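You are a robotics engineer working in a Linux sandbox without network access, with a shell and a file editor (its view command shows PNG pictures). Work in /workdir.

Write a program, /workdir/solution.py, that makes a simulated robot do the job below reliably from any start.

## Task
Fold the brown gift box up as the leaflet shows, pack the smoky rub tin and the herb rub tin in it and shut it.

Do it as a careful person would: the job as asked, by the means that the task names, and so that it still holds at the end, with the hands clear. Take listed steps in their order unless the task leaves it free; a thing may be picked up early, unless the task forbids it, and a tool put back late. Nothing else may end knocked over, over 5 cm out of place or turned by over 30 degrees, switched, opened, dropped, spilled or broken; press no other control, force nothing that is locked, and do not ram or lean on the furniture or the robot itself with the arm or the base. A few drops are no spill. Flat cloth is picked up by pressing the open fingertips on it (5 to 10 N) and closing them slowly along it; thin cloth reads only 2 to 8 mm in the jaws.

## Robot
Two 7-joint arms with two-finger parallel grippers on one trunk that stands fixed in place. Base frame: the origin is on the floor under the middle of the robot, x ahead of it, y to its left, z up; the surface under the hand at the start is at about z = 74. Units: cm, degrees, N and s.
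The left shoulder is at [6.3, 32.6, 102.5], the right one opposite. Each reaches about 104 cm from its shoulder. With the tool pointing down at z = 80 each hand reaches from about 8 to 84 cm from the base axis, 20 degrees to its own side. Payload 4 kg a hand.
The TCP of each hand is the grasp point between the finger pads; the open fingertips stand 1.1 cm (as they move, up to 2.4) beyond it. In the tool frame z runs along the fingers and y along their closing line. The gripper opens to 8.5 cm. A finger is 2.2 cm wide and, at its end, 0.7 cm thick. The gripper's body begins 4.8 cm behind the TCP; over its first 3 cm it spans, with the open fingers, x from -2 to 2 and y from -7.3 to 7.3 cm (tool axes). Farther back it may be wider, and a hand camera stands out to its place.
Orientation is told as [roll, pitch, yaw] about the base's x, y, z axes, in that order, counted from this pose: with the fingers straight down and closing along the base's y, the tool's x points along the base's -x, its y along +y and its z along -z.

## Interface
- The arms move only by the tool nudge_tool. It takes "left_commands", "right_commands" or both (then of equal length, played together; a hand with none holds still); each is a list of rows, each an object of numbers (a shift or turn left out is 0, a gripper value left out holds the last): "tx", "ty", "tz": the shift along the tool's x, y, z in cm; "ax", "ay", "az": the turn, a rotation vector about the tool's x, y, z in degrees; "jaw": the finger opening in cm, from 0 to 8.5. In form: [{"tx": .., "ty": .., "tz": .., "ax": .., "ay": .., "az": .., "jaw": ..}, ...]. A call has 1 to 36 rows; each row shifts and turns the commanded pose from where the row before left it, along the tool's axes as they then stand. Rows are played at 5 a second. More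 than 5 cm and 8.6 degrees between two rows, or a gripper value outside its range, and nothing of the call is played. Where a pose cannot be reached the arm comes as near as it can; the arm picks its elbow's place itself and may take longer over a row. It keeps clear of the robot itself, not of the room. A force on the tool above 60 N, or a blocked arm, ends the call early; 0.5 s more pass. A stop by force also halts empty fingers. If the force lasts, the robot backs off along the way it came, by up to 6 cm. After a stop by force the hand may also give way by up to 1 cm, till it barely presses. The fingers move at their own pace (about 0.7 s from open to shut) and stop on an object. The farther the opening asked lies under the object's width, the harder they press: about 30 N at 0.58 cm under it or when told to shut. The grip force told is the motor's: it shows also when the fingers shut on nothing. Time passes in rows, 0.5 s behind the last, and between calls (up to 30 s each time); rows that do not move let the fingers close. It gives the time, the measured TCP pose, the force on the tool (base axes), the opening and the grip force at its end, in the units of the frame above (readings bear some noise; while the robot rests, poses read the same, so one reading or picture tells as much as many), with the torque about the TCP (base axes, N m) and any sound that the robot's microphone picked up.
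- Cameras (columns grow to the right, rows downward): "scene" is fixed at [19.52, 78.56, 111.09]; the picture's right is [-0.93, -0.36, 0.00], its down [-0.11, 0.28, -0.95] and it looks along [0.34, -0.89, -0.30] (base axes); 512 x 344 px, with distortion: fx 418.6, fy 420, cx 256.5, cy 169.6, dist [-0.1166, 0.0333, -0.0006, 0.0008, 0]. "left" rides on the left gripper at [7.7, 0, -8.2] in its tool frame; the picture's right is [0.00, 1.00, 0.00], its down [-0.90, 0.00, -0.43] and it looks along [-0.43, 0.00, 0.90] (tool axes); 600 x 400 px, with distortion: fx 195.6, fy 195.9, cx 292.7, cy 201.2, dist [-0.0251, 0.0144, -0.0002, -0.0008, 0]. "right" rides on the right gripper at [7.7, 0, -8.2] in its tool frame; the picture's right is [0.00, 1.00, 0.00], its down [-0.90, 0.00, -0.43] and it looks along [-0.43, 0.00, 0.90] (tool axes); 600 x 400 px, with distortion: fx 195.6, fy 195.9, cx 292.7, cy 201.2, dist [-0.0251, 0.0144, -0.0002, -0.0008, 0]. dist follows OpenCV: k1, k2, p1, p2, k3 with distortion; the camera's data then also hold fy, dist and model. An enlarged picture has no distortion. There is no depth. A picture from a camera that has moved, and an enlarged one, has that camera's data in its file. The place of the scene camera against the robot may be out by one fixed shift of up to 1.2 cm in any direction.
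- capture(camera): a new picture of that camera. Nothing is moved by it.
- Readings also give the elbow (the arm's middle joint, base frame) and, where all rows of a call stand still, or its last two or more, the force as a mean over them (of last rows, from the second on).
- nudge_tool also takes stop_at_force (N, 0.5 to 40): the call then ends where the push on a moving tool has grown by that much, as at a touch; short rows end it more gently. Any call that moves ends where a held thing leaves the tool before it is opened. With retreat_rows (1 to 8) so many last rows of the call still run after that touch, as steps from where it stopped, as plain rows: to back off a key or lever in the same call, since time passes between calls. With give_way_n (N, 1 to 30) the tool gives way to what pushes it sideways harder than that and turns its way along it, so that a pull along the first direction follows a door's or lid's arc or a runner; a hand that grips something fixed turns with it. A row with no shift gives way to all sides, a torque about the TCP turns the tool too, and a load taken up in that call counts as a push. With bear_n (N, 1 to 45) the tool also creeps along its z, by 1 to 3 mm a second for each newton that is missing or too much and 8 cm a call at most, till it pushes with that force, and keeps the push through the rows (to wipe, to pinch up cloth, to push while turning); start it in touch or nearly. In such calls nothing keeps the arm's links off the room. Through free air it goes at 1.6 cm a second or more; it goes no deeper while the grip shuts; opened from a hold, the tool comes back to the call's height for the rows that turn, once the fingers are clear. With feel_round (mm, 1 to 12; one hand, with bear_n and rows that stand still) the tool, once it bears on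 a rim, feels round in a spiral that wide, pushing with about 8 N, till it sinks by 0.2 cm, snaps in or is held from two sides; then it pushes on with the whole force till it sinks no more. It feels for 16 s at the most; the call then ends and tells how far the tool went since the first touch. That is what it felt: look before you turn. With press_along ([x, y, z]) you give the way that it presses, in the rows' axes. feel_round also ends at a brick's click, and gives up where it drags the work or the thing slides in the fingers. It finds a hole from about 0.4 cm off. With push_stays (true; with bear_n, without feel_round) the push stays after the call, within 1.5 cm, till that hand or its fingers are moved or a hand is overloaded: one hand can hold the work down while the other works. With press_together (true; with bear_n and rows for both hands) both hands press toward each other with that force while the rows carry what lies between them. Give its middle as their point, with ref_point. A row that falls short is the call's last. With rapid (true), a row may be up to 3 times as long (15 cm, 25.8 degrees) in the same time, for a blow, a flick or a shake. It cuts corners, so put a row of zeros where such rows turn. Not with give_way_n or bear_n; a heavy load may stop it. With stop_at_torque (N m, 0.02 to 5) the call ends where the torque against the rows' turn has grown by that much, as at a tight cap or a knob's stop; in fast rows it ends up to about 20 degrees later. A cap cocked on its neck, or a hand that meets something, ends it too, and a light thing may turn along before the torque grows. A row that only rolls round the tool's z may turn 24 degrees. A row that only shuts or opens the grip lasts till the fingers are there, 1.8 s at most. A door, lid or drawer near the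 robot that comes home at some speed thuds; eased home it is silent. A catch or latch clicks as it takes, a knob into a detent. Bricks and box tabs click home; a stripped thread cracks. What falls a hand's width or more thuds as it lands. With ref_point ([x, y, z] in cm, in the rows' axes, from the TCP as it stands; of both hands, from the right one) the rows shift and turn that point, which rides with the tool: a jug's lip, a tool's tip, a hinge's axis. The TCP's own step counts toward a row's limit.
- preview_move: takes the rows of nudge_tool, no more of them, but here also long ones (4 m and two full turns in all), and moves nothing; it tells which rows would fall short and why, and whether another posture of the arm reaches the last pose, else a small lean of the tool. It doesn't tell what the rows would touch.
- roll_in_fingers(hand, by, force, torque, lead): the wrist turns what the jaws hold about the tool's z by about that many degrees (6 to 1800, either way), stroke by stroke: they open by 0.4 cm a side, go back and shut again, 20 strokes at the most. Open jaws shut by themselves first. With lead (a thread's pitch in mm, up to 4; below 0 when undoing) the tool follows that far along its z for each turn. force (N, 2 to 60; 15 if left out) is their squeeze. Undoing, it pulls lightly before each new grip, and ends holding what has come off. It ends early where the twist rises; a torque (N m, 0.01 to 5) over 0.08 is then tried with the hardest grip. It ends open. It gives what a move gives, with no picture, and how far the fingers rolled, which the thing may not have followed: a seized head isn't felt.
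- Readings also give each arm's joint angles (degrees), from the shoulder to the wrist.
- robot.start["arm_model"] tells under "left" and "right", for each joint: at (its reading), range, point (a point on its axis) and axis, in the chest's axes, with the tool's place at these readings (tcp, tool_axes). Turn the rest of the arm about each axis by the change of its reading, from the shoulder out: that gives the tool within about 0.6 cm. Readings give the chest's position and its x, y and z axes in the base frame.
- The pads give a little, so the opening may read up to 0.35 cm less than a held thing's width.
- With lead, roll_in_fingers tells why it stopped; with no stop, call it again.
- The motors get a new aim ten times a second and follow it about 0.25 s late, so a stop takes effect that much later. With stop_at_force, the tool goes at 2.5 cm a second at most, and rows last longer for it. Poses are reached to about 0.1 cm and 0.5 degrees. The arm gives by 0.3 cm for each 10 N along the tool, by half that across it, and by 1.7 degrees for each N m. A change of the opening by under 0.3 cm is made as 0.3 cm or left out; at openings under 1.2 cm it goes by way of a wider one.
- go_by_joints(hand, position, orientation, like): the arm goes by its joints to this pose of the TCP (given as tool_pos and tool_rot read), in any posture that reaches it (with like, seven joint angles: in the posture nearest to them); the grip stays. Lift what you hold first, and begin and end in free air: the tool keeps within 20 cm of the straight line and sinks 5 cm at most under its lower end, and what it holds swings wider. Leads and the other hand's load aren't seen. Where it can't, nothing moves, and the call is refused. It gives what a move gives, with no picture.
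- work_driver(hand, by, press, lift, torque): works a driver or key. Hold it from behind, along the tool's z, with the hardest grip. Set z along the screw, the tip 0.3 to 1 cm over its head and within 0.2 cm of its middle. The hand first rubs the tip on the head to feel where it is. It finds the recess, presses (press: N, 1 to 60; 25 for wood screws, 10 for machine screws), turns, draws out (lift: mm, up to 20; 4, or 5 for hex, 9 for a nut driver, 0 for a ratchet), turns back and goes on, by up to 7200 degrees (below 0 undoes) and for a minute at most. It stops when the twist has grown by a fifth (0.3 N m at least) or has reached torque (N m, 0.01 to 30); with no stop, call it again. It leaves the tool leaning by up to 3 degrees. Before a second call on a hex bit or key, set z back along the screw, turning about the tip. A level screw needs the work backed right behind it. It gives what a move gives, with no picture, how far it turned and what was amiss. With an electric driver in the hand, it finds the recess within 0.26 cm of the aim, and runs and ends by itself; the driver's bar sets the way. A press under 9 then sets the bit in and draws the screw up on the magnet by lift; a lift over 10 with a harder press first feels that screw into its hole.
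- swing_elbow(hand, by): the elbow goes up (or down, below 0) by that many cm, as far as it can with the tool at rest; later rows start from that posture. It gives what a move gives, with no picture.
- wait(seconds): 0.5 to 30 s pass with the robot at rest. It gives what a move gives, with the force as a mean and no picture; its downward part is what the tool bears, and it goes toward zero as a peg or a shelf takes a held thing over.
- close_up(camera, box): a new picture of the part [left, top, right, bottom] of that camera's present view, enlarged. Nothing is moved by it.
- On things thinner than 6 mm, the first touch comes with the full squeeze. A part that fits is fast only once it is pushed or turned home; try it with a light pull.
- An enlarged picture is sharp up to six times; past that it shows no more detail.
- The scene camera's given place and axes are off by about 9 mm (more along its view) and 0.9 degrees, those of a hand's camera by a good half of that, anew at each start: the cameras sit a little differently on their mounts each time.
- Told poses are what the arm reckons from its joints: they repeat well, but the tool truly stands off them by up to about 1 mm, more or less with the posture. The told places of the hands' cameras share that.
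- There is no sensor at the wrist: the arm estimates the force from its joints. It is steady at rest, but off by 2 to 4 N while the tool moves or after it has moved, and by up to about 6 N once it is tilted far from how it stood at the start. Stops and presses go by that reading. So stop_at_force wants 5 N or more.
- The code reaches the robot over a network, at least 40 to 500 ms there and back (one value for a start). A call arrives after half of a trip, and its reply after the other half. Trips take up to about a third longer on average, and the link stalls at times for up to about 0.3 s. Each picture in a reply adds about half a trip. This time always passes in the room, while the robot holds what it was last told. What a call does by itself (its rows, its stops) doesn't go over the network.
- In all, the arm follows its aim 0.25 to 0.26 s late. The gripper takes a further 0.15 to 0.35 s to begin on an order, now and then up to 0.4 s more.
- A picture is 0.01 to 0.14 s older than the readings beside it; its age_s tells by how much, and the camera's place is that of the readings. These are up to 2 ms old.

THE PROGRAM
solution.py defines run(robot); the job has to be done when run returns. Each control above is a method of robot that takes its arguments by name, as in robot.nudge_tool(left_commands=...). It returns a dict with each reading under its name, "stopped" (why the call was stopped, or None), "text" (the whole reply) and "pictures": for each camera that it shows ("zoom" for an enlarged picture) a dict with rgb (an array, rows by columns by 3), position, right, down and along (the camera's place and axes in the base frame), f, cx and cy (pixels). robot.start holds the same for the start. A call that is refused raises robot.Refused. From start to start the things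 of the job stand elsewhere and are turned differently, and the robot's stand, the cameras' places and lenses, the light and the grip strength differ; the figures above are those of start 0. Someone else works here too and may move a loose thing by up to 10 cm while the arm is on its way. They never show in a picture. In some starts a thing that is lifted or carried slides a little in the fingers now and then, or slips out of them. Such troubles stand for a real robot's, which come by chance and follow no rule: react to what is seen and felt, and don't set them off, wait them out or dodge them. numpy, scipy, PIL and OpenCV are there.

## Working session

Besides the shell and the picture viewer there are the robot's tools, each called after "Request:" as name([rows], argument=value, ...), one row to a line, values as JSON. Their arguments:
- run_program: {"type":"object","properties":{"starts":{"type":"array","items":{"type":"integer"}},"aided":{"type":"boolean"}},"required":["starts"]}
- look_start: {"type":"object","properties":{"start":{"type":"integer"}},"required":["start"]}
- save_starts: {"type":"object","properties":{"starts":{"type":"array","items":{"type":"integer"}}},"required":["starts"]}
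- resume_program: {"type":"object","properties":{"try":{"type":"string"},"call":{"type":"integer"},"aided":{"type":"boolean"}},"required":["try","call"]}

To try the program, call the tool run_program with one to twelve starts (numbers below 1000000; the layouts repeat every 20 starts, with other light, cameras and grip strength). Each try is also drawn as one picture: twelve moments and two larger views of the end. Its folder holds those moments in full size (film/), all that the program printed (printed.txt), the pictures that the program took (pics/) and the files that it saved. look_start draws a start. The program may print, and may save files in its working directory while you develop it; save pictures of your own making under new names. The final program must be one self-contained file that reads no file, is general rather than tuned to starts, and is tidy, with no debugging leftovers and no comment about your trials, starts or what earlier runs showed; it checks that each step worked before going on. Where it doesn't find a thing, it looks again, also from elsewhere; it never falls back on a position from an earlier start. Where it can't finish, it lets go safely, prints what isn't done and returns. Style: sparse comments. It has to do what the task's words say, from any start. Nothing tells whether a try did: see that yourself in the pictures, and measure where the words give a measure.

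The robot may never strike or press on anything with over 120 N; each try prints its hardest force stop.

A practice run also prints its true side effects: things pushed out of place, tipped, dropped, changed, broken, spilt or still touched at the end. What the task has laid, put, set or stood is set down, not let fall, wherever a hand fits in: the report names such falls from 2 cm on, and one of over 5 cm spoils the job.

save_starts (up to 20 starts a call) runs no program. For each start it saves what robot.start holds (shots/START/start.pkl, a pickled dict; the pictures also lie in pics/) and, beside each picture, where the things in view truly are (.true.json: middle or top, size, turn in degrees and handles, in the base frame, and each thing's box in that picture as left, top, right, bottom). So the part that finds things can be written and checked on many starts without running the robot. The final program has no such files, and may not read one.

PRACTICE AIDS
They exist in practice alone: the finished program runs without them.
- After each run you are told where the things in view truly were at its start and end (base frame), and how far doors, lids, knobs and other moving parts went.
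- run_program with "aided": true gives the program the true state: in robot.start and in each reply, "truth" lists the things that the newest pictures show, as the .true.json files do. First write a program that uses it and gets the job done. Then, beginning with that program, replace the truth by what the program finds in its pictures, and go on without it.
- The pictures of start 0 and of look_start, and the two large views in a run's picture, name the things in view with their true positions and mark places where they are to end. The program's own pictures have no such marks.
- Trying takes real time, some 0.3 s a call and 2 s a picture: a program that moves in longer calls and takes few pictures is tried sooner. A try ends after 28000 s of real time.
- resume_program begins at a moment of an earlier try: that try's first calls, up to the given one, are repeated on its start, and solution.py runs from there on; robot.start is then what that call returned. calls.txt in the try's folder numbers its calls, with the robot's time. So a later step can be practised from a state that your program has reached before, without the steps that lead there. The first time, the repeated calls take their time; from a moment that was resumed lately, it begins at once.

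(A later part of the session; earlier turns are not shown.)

```bash
cd /workdir && ls && wc -l src/*.py dev/*.py && cat dev/mk.sh
```

```text
dev
pics
runs
shots
solution.py
src
start0
tmp
  273 src/a_core.py
  158 src/d_moves.py
   69 dev/aid.py
   26 dev/e1.py
   32 dev/e2.py
   51 dev/e3.py
   19 dev/e4.py
   15 dev/e5.py
   25 dev/ik.py
  113 dev/lib.py
   10 dev/loc.py
   15 dev/sheet.py
  223 dev/sim.py
  221 dev/sim_old.py
   41 dev/st1.py
   62 dev/st2.py
   49 dev/st3.py
   71 dev/st4.py
   25 dev/x1.py
   31 dev/x2.py
   16 dev/x3.py
 1545 total
#!/bin/bash
cd /workdir; cat src/*.py dev/aid.py "$@" > solution.py; python3 -m py_compile solution.py && rm -rf __pycache__
```

```bash
cd /workdir && cat src/a_core.py
```

```text
"""Folds the gift box as its leaflet shows, packs the two rub tins and shuts it."""
import math
import re
from typing import NamedTuple

import cv2
import numpy as np
from scipy import ndimage
from scipy.spatial.transform import Rotation

HANDS = ('left', 'right')
SIDE = {'left': -1, 'right': 1}
OTHER = {'left': 'right', 'right': 'left'}
X, Y, Z = np.eye(3)
DOWN = np.diag([-1.0, 1.0, -1.0])
TABLE = 74.0
CARD = 0.3
PAD = 0.75
OPEN = 8.5
JAW_STEP = 0.31
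FAST, EASY, SLOW, CREEP = 4.0, 1.5, 0.7, 0.35  # cm a row


class Failed(Exception):
    pass


def sin(degrees):
    return math.sin(math.radians(degrees))


def cos(degrees):
    return math.cos(math.radians(degrees))


def unit(v):
    return np.asarray(v, float) / np.linalg.norm(v)


def turn(axis, degrees):
    return cv2.Rodrigues(unit(axis) * math.radians(degrees))[0]


def rotvec(R):
    return Rotation.from_matrix(R).as_rotvec()


def wrap(degrees):
    return (degrees + 180) % 360 - 180


def finger_length(jaw):
    return float(np.interp(jaw, [0, 2, 4, 6, 7.5, 8.5], [2.36, 2.36, 2.21, 1.86, 1.46, 1.08]))


class Pose(NamedTuple):
    """A hand's pose, by the point midway between its fingertips, and the pace of the way there."""
    tip: np.ndarray
    R: np.ndarray
    jaw: float
    step: float = FAST

    @property
    def tcp(self):
        return self.tip - self.R[:, 2] * finger_length(self.jaw)

    def but(self, shift=0, **changes):
        return self._replace(tip=self.tip + shift, **changes)

    def backed(self, by, **changes):
        return self.but(-self.R[:, 2] * by, **changes)


class Frame(NamedTuple):
    """The box's frame: x to its right, y to its lid, z up from the table. side = -1 mirrors x."""
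    x: float
    y: float
    yaw: float
    z: float = TABLE
    side: int = 1

    def of(self, hand):
        return self._replace(side=SIDE[hand])

    def vector(self, v):
        return turn(Z, self.yaw) @ (np.asarray(v, float) * (self.side, 1, 1))

    def point(self, p):
        return self.vector(p) + (self.x, self.y, self.z)

    def local(self, p):
        return turn(Z, -self.yaw) @ (np.asarray(p, float) - (self.x, self.y, self.z)) * (self.side, 1, 1)

    def pose(self, tip, up, camera, jaw, step=FAST):
        """up runs from the fingertips to the wrist; camera is the side that the camera stands on."""
        z = -unit(self.vector(up))
        y = unit(np.cross(z, self.vector(camera)))
        return Pose(self.point(tip), np.column_stack([np.cross(y, z), y, z]), jaw, step)


def between(a, b):
    """Rows from a to b at b's pace."""
    swing = rotvec(a.R.T @ b.R)
    length = max(np.linalg.norm(b.tip - a.tip), np.linalg.norm(b.tcp - a.tcp), abs(b.jaw - a.jaw) / 2)
    n = max(1, math.ceil(length / b.step - 0.01),
            math.ceil(np.degrees(np.linalg.norm(swing)) / np.clip(7 * b.step, 3, 8) - 0.01))
    return [Pose(a.tip + (b.tip - a.tip) * t, a.R @ cv2.Rodrigues(swing * t)[0], a.jaw + (b.jaw - a.jaw) * t, b.step)
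            for t in np.arange(1, n + 1) / n]


def rows_along(start, waypoints):
    rows = []
    for pose in waypoints:
        rows += between(rows[-1] if rows else start, pose)
    return rows


def hand_spheres(pose):
    """Centres and radii of spheres that cover a hand."""
    parts = [(0, 0, -10, 4), (0, 0, -15, 4.4), (0, 0, -22, 4.6), (0, 0, -30, 4.6), (7.9, 0, -11.9, 2.3), (-5.2, 0, -12.4, 2.4)]
    for s in (-1, 1):
        half = pose.jaw / 2
        parts += [(0, s * (half + 0.4), -1, 1.2), (0, s * (half + 1.5), -4.6, 1.6), (0, s * (4.8 + half / 4), -8.8, 1.6), (6, 3 * s, -18.4, 2.3)]
    parts = np.array(parts)
    return pose.tip + parts[:, :3] @ pose.R.T, parts[:, 3]


def clearance(a, b):
    (p, r), (q, s) = hand_spheres(a), hand_spheres(b)
    return float((np.linalg.norm(p[:, None] - q, axis=2) - r[:, None] - s).min())


class Linkage:
    """One arm's joints, to tell which poses it reaches and in what posture."""
    EASY_POSTURE = np.array([-8, 30, -42, 82, 20, 76, 145.0])

    def __init__(self, model, chest):
        self.at, self.limits = np.array(model['at']), np.array(model['range'])
        self.points, self.axes = np.array(model['point']) + chest, np.array([unit(a) for a in model['axis']])
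        self.tcp, self.R = np.array(model['tcp']) + chest, np.array(model['tool_axes']).T

    def forward(self, q):
        R, t, points, axes = np.eye(3), np.zeros(3), [], []
        for p, a, angle in zip(self.points, self.axes, q - self.at):
            points.append(R @ p + t)
            axes.append(R @ a)
            M = turn(a, angle)
            t, R = t + R @ (p - M @ p), R @ M
        return R @ self.tcp + t, R @ self.R, np.array(points), np.array(axes)

    def solve(self, pose, q=None):
        """Joint angles for a pose, reached from q or afresh, and the degrees that are left to the nearest limit."""
        fresh = q is None
        q = (self.EASY_POSTURE if fresh else q).copy()
        for _ in range(60):
            tcp, R, points, axes = self.forward(q)
            error = np.r_[(pose.tcp - tcp) / 30, rotvec(pose.R @ R.T)]
            if np.linalg.norm(error) < 0.003:
                break
            J = np.r_[np.cross(axes, tcp - points).T / 30, axes.T]
            change = np.degrees(J.T @ np.linalg.solve(J @ J.T + 0.002 * np.eye(6), error))
            q += change * min(1, 20 / np.abs(change[:6]).max())
        else:
            return q, -100.0
        if fresh:
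            q[6] = wrap(q[6])
        room = np.minimum(q - self.limits[:, 0], self.limits[:, 1] - q)
        room[3] = min(room[3], q[3] - 20)
        return q, float(room.min())

    def room(self, poses):
        q, least = None, math.inf
        for pose in poses:
            q, room = self.solve(pose, q)
            least = min(least, room)
        return least


class Arms:
    def __init__(self, robot):
        self.robot = robot
        self.reading = robot.start
        self.linkage = {hand: Linkage(robot.start['arm_model'][hand], robot.start['chest position']) for hand in HANDS}
        self.aim = {hand: self.measured(hand) for hand in HANDS}
        self.wanted = dict(self.aim)
        self.jaw = dict.fromkeys(HANDS, math.inf)
        self.heard = ''

    def measured(self, hand, jaw=None):
        R = Rotation.from_euler('xyz', self.reading[hand + '_tool_rot'], degrees=True).as_matrix() @ DOWN
        jaw = float(np.clip(self.width(hand), 0, OPEN)) if jaw is None else jaw
        return Pose(np.array(self.reading[hand + '_tool_pos']) + R[:, 2] * finger_length(jaw), R, jaw)

    def width(self, hand):
        return self.reading[hand + '_grip_width']

    def force(self, hand):
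        return np.array(self.reading[hand + '_ft_force'])

    def note(self, reply):
        self.reading = reply
        self.heard += str(reply.get('sound', ''))

    def commands(self, hand, rows):
        last, commands = self.aim[hand], []
        jaws = [0.0 if pose.jaw < JAW_STEP else round(min(float(pose.jaw), OPEN), 3) for pose in rows]
        for pose, jaw in zip(rows, jaws):
            values = [*last.R.T @ (pose.tcp - last.tcp), *np.degrees(rotvec(last.R.T @ pose.R))]
            commands.append({key: round(float(v), 4) for key, v in zip(('tx', 'ty', 'tz', 'ax', 'ay', 'az'), values)})
            jaw = jaws[-1] if abs(jaw - jaws[-1]) < JAW_STEP else jaw
            if abs(jaw - self.jaw[hand]) >= JAW_STEP:
                commands[-1]['jaw'] = self.jaw[hand] = jaw
            last = pose
        return commands

    def move(self, paths, stop_at_force=None):
        """Plays the hands' waypoints together. Returns False if a touch ended the move."""
        rows = {hand: rows_along(self.aim[hand], path) for hand, path in paths.items()}
        self.wanted.update({hand: path[-1] for hand, path in paths.items()})
        options = {'stop_at_force': stop_at_force} if stop_at_force else {}
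        for _ in range(40):
            for hand in HANDS:
                if not rows.get(hand) and self.aim[hand] is not self.wanted[hand]:
                    rows[hand] = between(self.aim[hand], self.wanted[hand])
            rows = {hand: r for hand, r in rows.items() if r}
            if not rows:
                return True
            n = min(36, max(map(len, rows.values())))
            batch = {hand: (r + r[-1:] * n)[:n] for hand, r in rows.items()}
            self.note(self.robot.nudge_tool(**{hand + '_commands': self.commands(hand, r) for hand, r in batch.items()}, **options))
            stop = self.reading['stopped']
            if not stop:
                for hand in batch:
                    rows[hand] = rows[hand][n:]
                    self.aim[hand] = batch[hand][-1] if rows[hand] else self.wanted[hand]
                continue
            # A stop sets both hands' aims to where they stand.
            self.jaw.update(dict.fromkeys(batch, math.inf))
            row = int(re.search(r'row (\d+)|$', stop).group(1) or n) - 1
            for hand in HANDS:
                self.aim[hand] = self.measured(hand, batch[hand][min(row, n - 1)].jaw if hand in batch else self.aim[hand].jaw)
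            if 'left the tool' not in stop:
                self.wanted.update({hand: self.aim[hand] for hand in paths})
                if stop_at_force:
                    return False
                raise Failed('the arm was stopped: ' + stop)
            rows = {hand: rows_along(self.aim[hand], r[min(row, len(r) - 1):]) for hand, r in rows.items()}
        raise Failed('the arm kept stopping')

    def go(self, hand, *waypoints, **options):
        return self.move({hand: waypoints}, **options)

    def rise(self, hand, height):
        here = self.aim[hand]
        if here.tip[2] < TABLE + height - 0.1:
            self.go(hand, here.but(Z * (TABLE + height - here.tip[2]), step=FAST))

    def travel(self, hand, pose, height=14):
        """Goes to a pose by way of this height over the table, in an easy posture."""
        over = pose.but(Z * max(0, TABLE + height - pose.tip[2]), step=FAST)
        q = self.linkage[hand].solve(over)[0]
        if np.abs(q - self.reading[hand + '_joint angles']).max() < 100:
            self.rise(hand, height)
            return self.go(hand, over, pose)
        self.rise(hand, max(height, 20))
        over = over.but(Z * max(0, TABLE + 20 - over.tip[2]), jaw=self.aim[hand].jaw)
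        angles = Rotation.from_matrix(over.R @ DOWN).as_euler('xyz', degrees=True)
        self.note(self.robot.go_by_joints(hand=hand, position=over.tcp.tolist(), orientation=angles.tolist(), like=q.tolist()))
        self.aim[hand] = self.wanted[hand] = self.measured(hand, over.jaw)
        return self.go(hand, over.but(jaw=pose.jaw), pose)

    def rest(self, hand, height=14):
        self.travel(hand, Pose(np.array([42, -SIDE[hand] * 34, TABLE + 26]), turn(Z, -SIDE[hand] * 10) @ DOWN, self.aim[hand].jaw), height)
```

```bash
cd /workdir && cat src/d_moves.py dev/aid.py dev/x1.py
```

```text
# The blank, in its own frame.
HALF_DEPTH = 5.15
WALL, LID = 5.5, 9.95
EAR_X, SIDE_X, WING_X = 8.0, 8.32, 7.2
FRONT, BACK = -1, 1


def along(angle, end=FRONT):
    """Up a front or back wall that is folded by this angle."""
    return np.array([0, end * cos(angle), sin(angle)])


def inward(angle, end=FRONT):
    return np.array([0, -end * sin(angle), cos(angle)])


def on_wall(x, height, angle, off=0.0, end=FRONT):
    return np.array([x, end * HALF_DEPTH, CARD / 2]) + along(angle, end) * height + inward(angle, end) * off


def lean(x=0.0, y=0.0):
    return unit([math.tan(math.radians(x)), math.tan(math.radians(y)), 1])


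def touching(box, point, normal, up, camera, step, jaw=0.0, card=CARD / 2):
    """The pose in which the fingertips just touch a panel through this point."""
    pose, normal = box.pose(point, up, camera, jaw, step), unit(box.vector(normal))
    corner = np.abs(normal @ pose.R[:, :2]) @ (1.1, PAD + jaw / 2)
    return pose.but(normal * (card + corner))


class Handle(NamedTuple):
    """Where a hand clamps the front wall, which serves as the blank's handle."""
    hand: str
    camera: np.ndarray
    x: float = 0.0
    height: float = 1.8
    cant: float = 0.0

    def pose(self, box, angle, jaw=0.0, step=SLOW):
        return box.pose(on_wall(self.x, self.height, angle), along(angle) * cos(self.cant) + X * sin(self.cant), self.camera, jaw, step)

    def clamps(self, arms):
        return 0.1 < arms.width(self.hand) < 0.7


def edge_pusher(box, handle, angle, into, z=0.0, step=CREEP):
    """The outer finger's pad against the front wall's edge."""
    pad = on_wall(handle.x, WALL, angle) + (0, into, z - CARD / 2)
    return box.pose(pad - along(-6) * 2, inward(-6), handle.camera, 4.0, step)


def anchor(box, x, bearing, camera, z, step=FAST):
    """Shut fingers on the floor, leaning away."""
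    away = np.array([sin(bearing), cos(bearing), 0])
    return touching(box, (x, 2.6, CARD / 2 + z), Z, Z * cos(33) + away * sin(33), np.cross(away, Z) * camera, step)


def plan_front_wall(arms, box, stations):
    """Which hand lifts the front wall and how the other one leans out of its way."""
    plans = []
    for hand in HANDS:
        for camera in (X, -X):
            handle = Handle(hand, camera, 2.5 * SIDE[hand])
            poses = [edge_pusher(box, handle, 0, -1), handle.pose(box, 85, 4.0)]
            stops = [box, *(stations if hand == 'left' else stations[1:])]
            room = arms.linkage[hand].room([*poses, *[handle.pose(f, 74) for f in way(stops, 45)]])
            for bearing in range(-90, 91, 15):
                for side in (1, -1):
                    lean_on = anchor(box, handle.x - 2 * SIDE[hand], bearing, side, 0)
                    gap = min(clearance(lean_on, pose) for pose in poses)
                    own = (lean_on.backed(33).tip - poses[1].backed(33).tip)[1] * -SIDE[OTHER[hand]]
                    if gap > 0.5 and own > 8:
                        both = min(room, arms.linkage[OTHER[hand]].solve(lean_on)[1])
                        plans.append((min(both, 20) + 6 * min(gap, 3) + own / 6 - 3 * SIDE[hand], len(plans), handle, bearing, side))
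    return max(plans)[2:]


def way(frames, stride=15):
    """Frames on the way through these, turning by a stride at most."""
    out = [frames[0]]
    for a, b in zip(frames, frames[1:]):
        swing = wrap(b.yaw - a.yaw)
        n = max(1, math.ceil(abs(swing) / stride))
        out += [Frame(a.x + (b.x - a.x) * t, a.y + (b.y - a.y) * t, a.yaw + swing * t) for t in np.arange(1, n + 1) / n]
    return out


def lift_front_wall(arms, box, handle, bearing, side):
    """One hand holds the floor down; the other pushes on the flat wall's edge, so that friction lifts it, and clamps it."""
    hand, other = handle.hand, OTHER[handle.hand]
    holder = lambda z, step: anchor(box, handle.x - 2 * SIDE[hand], bearing, side, z, step)
    pusher = lambda *args: edge_pusher(box, handle, *args)
    arms.travel(other, holder(3, FAST))
    arms.travel(hand, pusher(0, -1.2, 3, FAST))
    arms.move({other: [holder(0.4, EASY), holder(-1.6, CREEP)], hand: [pusher(0, -1.2, 0.6, EASY), pusher(0, -1.2, -0.05)]})
    arms.go(hand, pusher(0, 0.2, -0.2), pusher(0, 1.6, -0.2))
    arms.go(hand, *[pusher(angle, 1.6, 0, SLOW) for angle in (0, 4, 12, 20, 28, 34)], pusher(20, 0.8, 0, SLOW), pusher(0, -0.5, 0, SLOW))
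    # The wall now stands a little open, so that its edge comes to lie well up the pad.
    arms.go(hand, pusher(7, 1.5, -0.65), *[pusher(angle, 1.5, -0.65, SLOW) for angle in range(15, 48, 8)])
    arms.go(hand, pusher(60, 1.2, -1.6), handle.pose(box, 84, 3.7, CREEP).but(box.vector((0, 1.7, 0.6))))
    arms.go(hand, *[handle.pose(box, 84, 0, CREEP)] * 4)
    arms.go(other, holder(1, EASY), holder(1, FAST).backed(12))


def overfold(arms, box, handle):
    """Card springs back by half, so the wall is folded far past upright. A short release lets the blank lie down."""
    arms.go(handle.hand, *[handle.pose(box, angle) for angle in range(95, 136, 8)],
            *[handle.pose(box, angle, step=EASY) for angle in range(122, 69, -13)])
    arms.go(handle.hand, *[handle.pose(box, 70, 1.5)] * 2)
    arms.go(handle.hand, *[handle.pose(box, 70)] * 3)


def carry(arms, handle, start, end, lift=0.8):
    arms.go(handle.hand, *[handle.pose(f, 74, step=0.9).but(Z * lift) for f in way([start, end])], handle.pose(end, 70))


def take_handle(arms, box, handle):
    open_jaws = handle.pose(box, 72, 4.0, EASY)
    arms.travel(handle.hand, open_jaws.backed(6, step=FAST), 24)
    arms.go(handle.hand, open_jaws)
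    arms.go(handle.hand, *[handle.pose(box, 72)] * 4)


def drop_handle(arms, box, handle, angle=72):
    open_jaws = handle.pose(box, angle, 3.0, EASY)
    arms.go(handle.hand, handle.pose(box, angle), open_jaws, open_jaws)
    arms.go(handle.hand, open_jaws.backed(7))


def tilted(box, pose, angle):
    """The pose turned about the front crease so that the lid's end rises."""
    M, pivot = turn(box.vector(X), angle), box.point((0, -HALF_DEPTH, 0))
    return pose._replace(tip=pivot + M @ (pose.tip - pivot), R=M @ pose.R)


def fold_back_wall(arms, box, handle, last=165):
    """The handle tilts the blank; the other hand clamps the lid and cranks the back wall over with it."""
    hand, other = handle.hand, OTHER[handle.hand]

    def crank(wall, lid, step=SLOW, jaw=0.0):
        return box.pose(on_wall(3, WALL, wall, end=BACK) + along(lid, BACK) * (LID - 1.6), along(lid, BACK), -X, jaw, step)

    reach = tilted(box, box.pose((3, 19, CARD / 2 - 0.6), along(16, BACK), -X, 8.0, EASY), 16)
    arms.travel(other, reach.backed(12, step=FAST))
    arms.go(hand, *[tilted(box, handle.pose(box, 68, step=EASY), angle) for angle in (6, 14, 22)])
    arms.go(other, reach)
    arms.go(other, *[reach.but(jaw=0)] * 3)
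    arms.move({hand: [tilted(box, handle.pose(box, 76), 8), handle.pose(box, 85)], other: [crank(38, 45, CREEP)]})
    arms.go(other, crank(50, 60), crank(65, 75), crank(80, 88))
    arms.move({other: [crank(95, 92), crank(110, 92), crank(125, 94), crank(135, 96)], hand: [handle.pose(box, 60)]})
    arms.go(other, *[crank(angle, 98, CREEP) for angle in np.linspace(140, last, 5)])
    arms.move({other: [crank(140, 98), crank(120, 95), crank(100, 90), crank(85, 85)], hand: [handle.pose(box, 60)] * 4 + [handle.pose(box, 75)]})
    free = crank(85, 85, EASY, 3.0)
    arms.go(other, free, free)
    arms.go(other, free.backed(9))

# ---------------- dev helpers
import builtins, time as _time
_log = None
def log(*a):
    global _log
    if LOCAL: builtins.print(*a); return
    if _log is None: _log = open('log.txt', 'w')
    builtins.print(*a, file=_log); _log.flush()
LOCAL = globals().get('LOCAL', False)
TRUTH = {}
def _take(rep):
    for t in rep.get('truth', []): TRUTH[t['name'].replace('brown gift box ', '')] = t
_note = Arms.note
def _note2(self, reply):
    _note(self, reply); _take(reply)
    if reply['stopped']: log('  STOP', reply['stopped'][:90])
    if not LOCAL:
        for k in reply:
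            if k not in self.robot.start and k != 'truth' and 'stop' not in k and 'joints allow' not in k and 'mean force' not in k: log('  KEY', k, reply[k])
Arms.note = _note2
def true_frame():
    b = TRUTH['brown gift box']; return Frame(b['centre'][0], b['centre'][1], b['yaw'])
def angles():
    b = TRUTH['brown gift box']
    return ' '.join(f"{''.join(w[0] for w in n.split()).upper()}={t['now']:.0f}" for n, t in TRUTH.items() if abs(t.get('now', 0)) > 1.5) + f" box({b['centre'][0]:.1f},{b['centre'][1]:.1f},{b['centre'][2] - 74.15:.1f}) {b['yaw']:.0f} t{b['tilt']}"
def say(arms, tag, *views, **kw):
    L = arms.reading
    if not LOCAL: _take(arms.robot.start) if not TRUTH else 0
    err = lambda h: np.linalg.norm(arms.measured(h, arms.aim[h].jaw).tip - arms.aim[h].tip)
    log(f"{tag} t{L['t']}", angles(), *[f"{h[0].upper()}:F{','.join(str(round(v)) for v in arms.force(h))} w{arms.width(h)} g{L[h + '_grasp_force']:.0f} e{err(h):.1f}" + (f" q{np.round(L[h+'_joint angles']).astype(int)}" if JOINTS else '') for h in HANDS if arms.aim[h].tip[2] < 92 or err(h) > .5], arms.heard)
    arms.heard = ''
    if LOCAL:
        log('      ', arms.robot.hits())
        if views and SNAP: arms.robot.snap(tag, views, **kw)
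    elif views and PICS: zoom(arms, kw.get('at', (0, 0, 4)), kw.get('half', 13))
JOINTS = False; SNAP = True; PICS = True
def zoom(arms, at, half, cam='scene'):
    c = arms.robot.start['pictures'].get(cam) if cam == 'scene' else None
    if c is None:
        c = arms.robot.capture(camera=cam)['pictures'][cam]
        if cam == 'scene': arms.robot.start['pictures'][cam] = c
    d = true_frame().point(at) - c['position']; z = d @ c['along']
    u = c['cx'] + c['f'] * (d @ c['right']) / z; v = c['cy'] + c['f'] * (d @ c['down']) / z; k = c['f'] * half / z
    H, W = c['rgb'].shape[:2]
    _take(arms.robot.close_up(camera=cam, box=[max(0, u - k * 1.5), max(0, v - k), min(W, u + k * 1.5), min(H, v + k)]))

import sys as _sys
VIEW = {}
QUIET = ('travel', 'rise', 'rest')
_move = Arms.move
def _move2(self, paths, **k):
    f = _sys._getframe(1)
    if f.f_code.co_name == 'go': f = f.f_back
    name = f.f_code.co_name; n = _move2.count[name] = _move2.count.get(name, 0) + 1 if _move2.last == name else 1
    if name not in QUIET: _move2.last = name
    try: return _move(self, paths, **k)
    finally:
        if name not in QUIET:
            tag = f'{name}{n}'; v = VIEW.get(tag) or VIEW.get(name) or ((), {})
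            say(self, tag, *v[0], **v[1])
_move2.count = {}; _move2.last = None
Arms.move = _move2
def tin_at(n): return np.array(TRUTH[n + ' rub tin']['centre'])
def park(a, h, n, to):
    p = lambda xy, z, jaw, step: Pose(np.array([xy[0], xy[1], TABLE + z]), turn(Z, -SIDE[h] * 10) @ DOWN, jaw, step)
    c = tin_at(n); a.travel(h, p(c, 4, 8, FAST)); a.go(h, p(c, 0.7, 8, EASY)); a.go(h, *[p(c, 0.7, 4.5, EASY)] * 3)
    a.travel(h, p(to, 3, 4.5, FAST), 8); a.go(h, p(to, 0.7, 4.5, SLOW)); a.go(h, *[p(to, 0.7, 8, EASY)] * 2); a.rise(h, 8)
QUIET += ('park',)
LAST = 165
def chain(a):
    P1, P2 = Frame(44, 4, 192), Frame(47, -10, 270)
    for h in HANDS: a.rest(h)
    if tin_at('herb')[1] > -42: park(a, 'right', 'herb', (44, -52))
    F = true_frame()
    handle, bearing, side = plan_front_wall(a, F, (P1, P2)); log(handle, bearing, side)
    lift_front_wall(a, F, handle, bearing, side)
    if not handle.clamps(a): raise Failed('no clamp')
    a.rest(OTHER[handle.hand]); first = P1 if handle.hand == 'left' else P2
    carry(a, handle, F, first); overfold(a, first, handle)
    if handle.hand == 'right':
        drop_handle(a, P2, handle); a.rest('right')
        handle = Handle('left', X, -2.5); take_handle(a, P2, handle); carry(a, handle, P2, P1)
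    fold_back_wall(a, P1, handle, LAST)
    a.rest('right', 26)
    carry(a, handle, P1, P2)
    return handle, P2
def run(robot):
    global JOINTS, LAST
    _take(robot.start); a = Arms(robot); JOINTS = True
    LAST = {221: 155, 321: 165, 272: 172}.get(round(true_frame().yaw % 360), 165); log(LAST)
    VIEW.update({k: ((0,), dict(at=(0, 5, 8), half=20)) for k in ('lift_front_wall4', 'fold_back_wall2', 'fold_back_wall7', 'fold_back_wall10')})
    try: chain(a)
    except Failed as e: log('FAILED', e)
```

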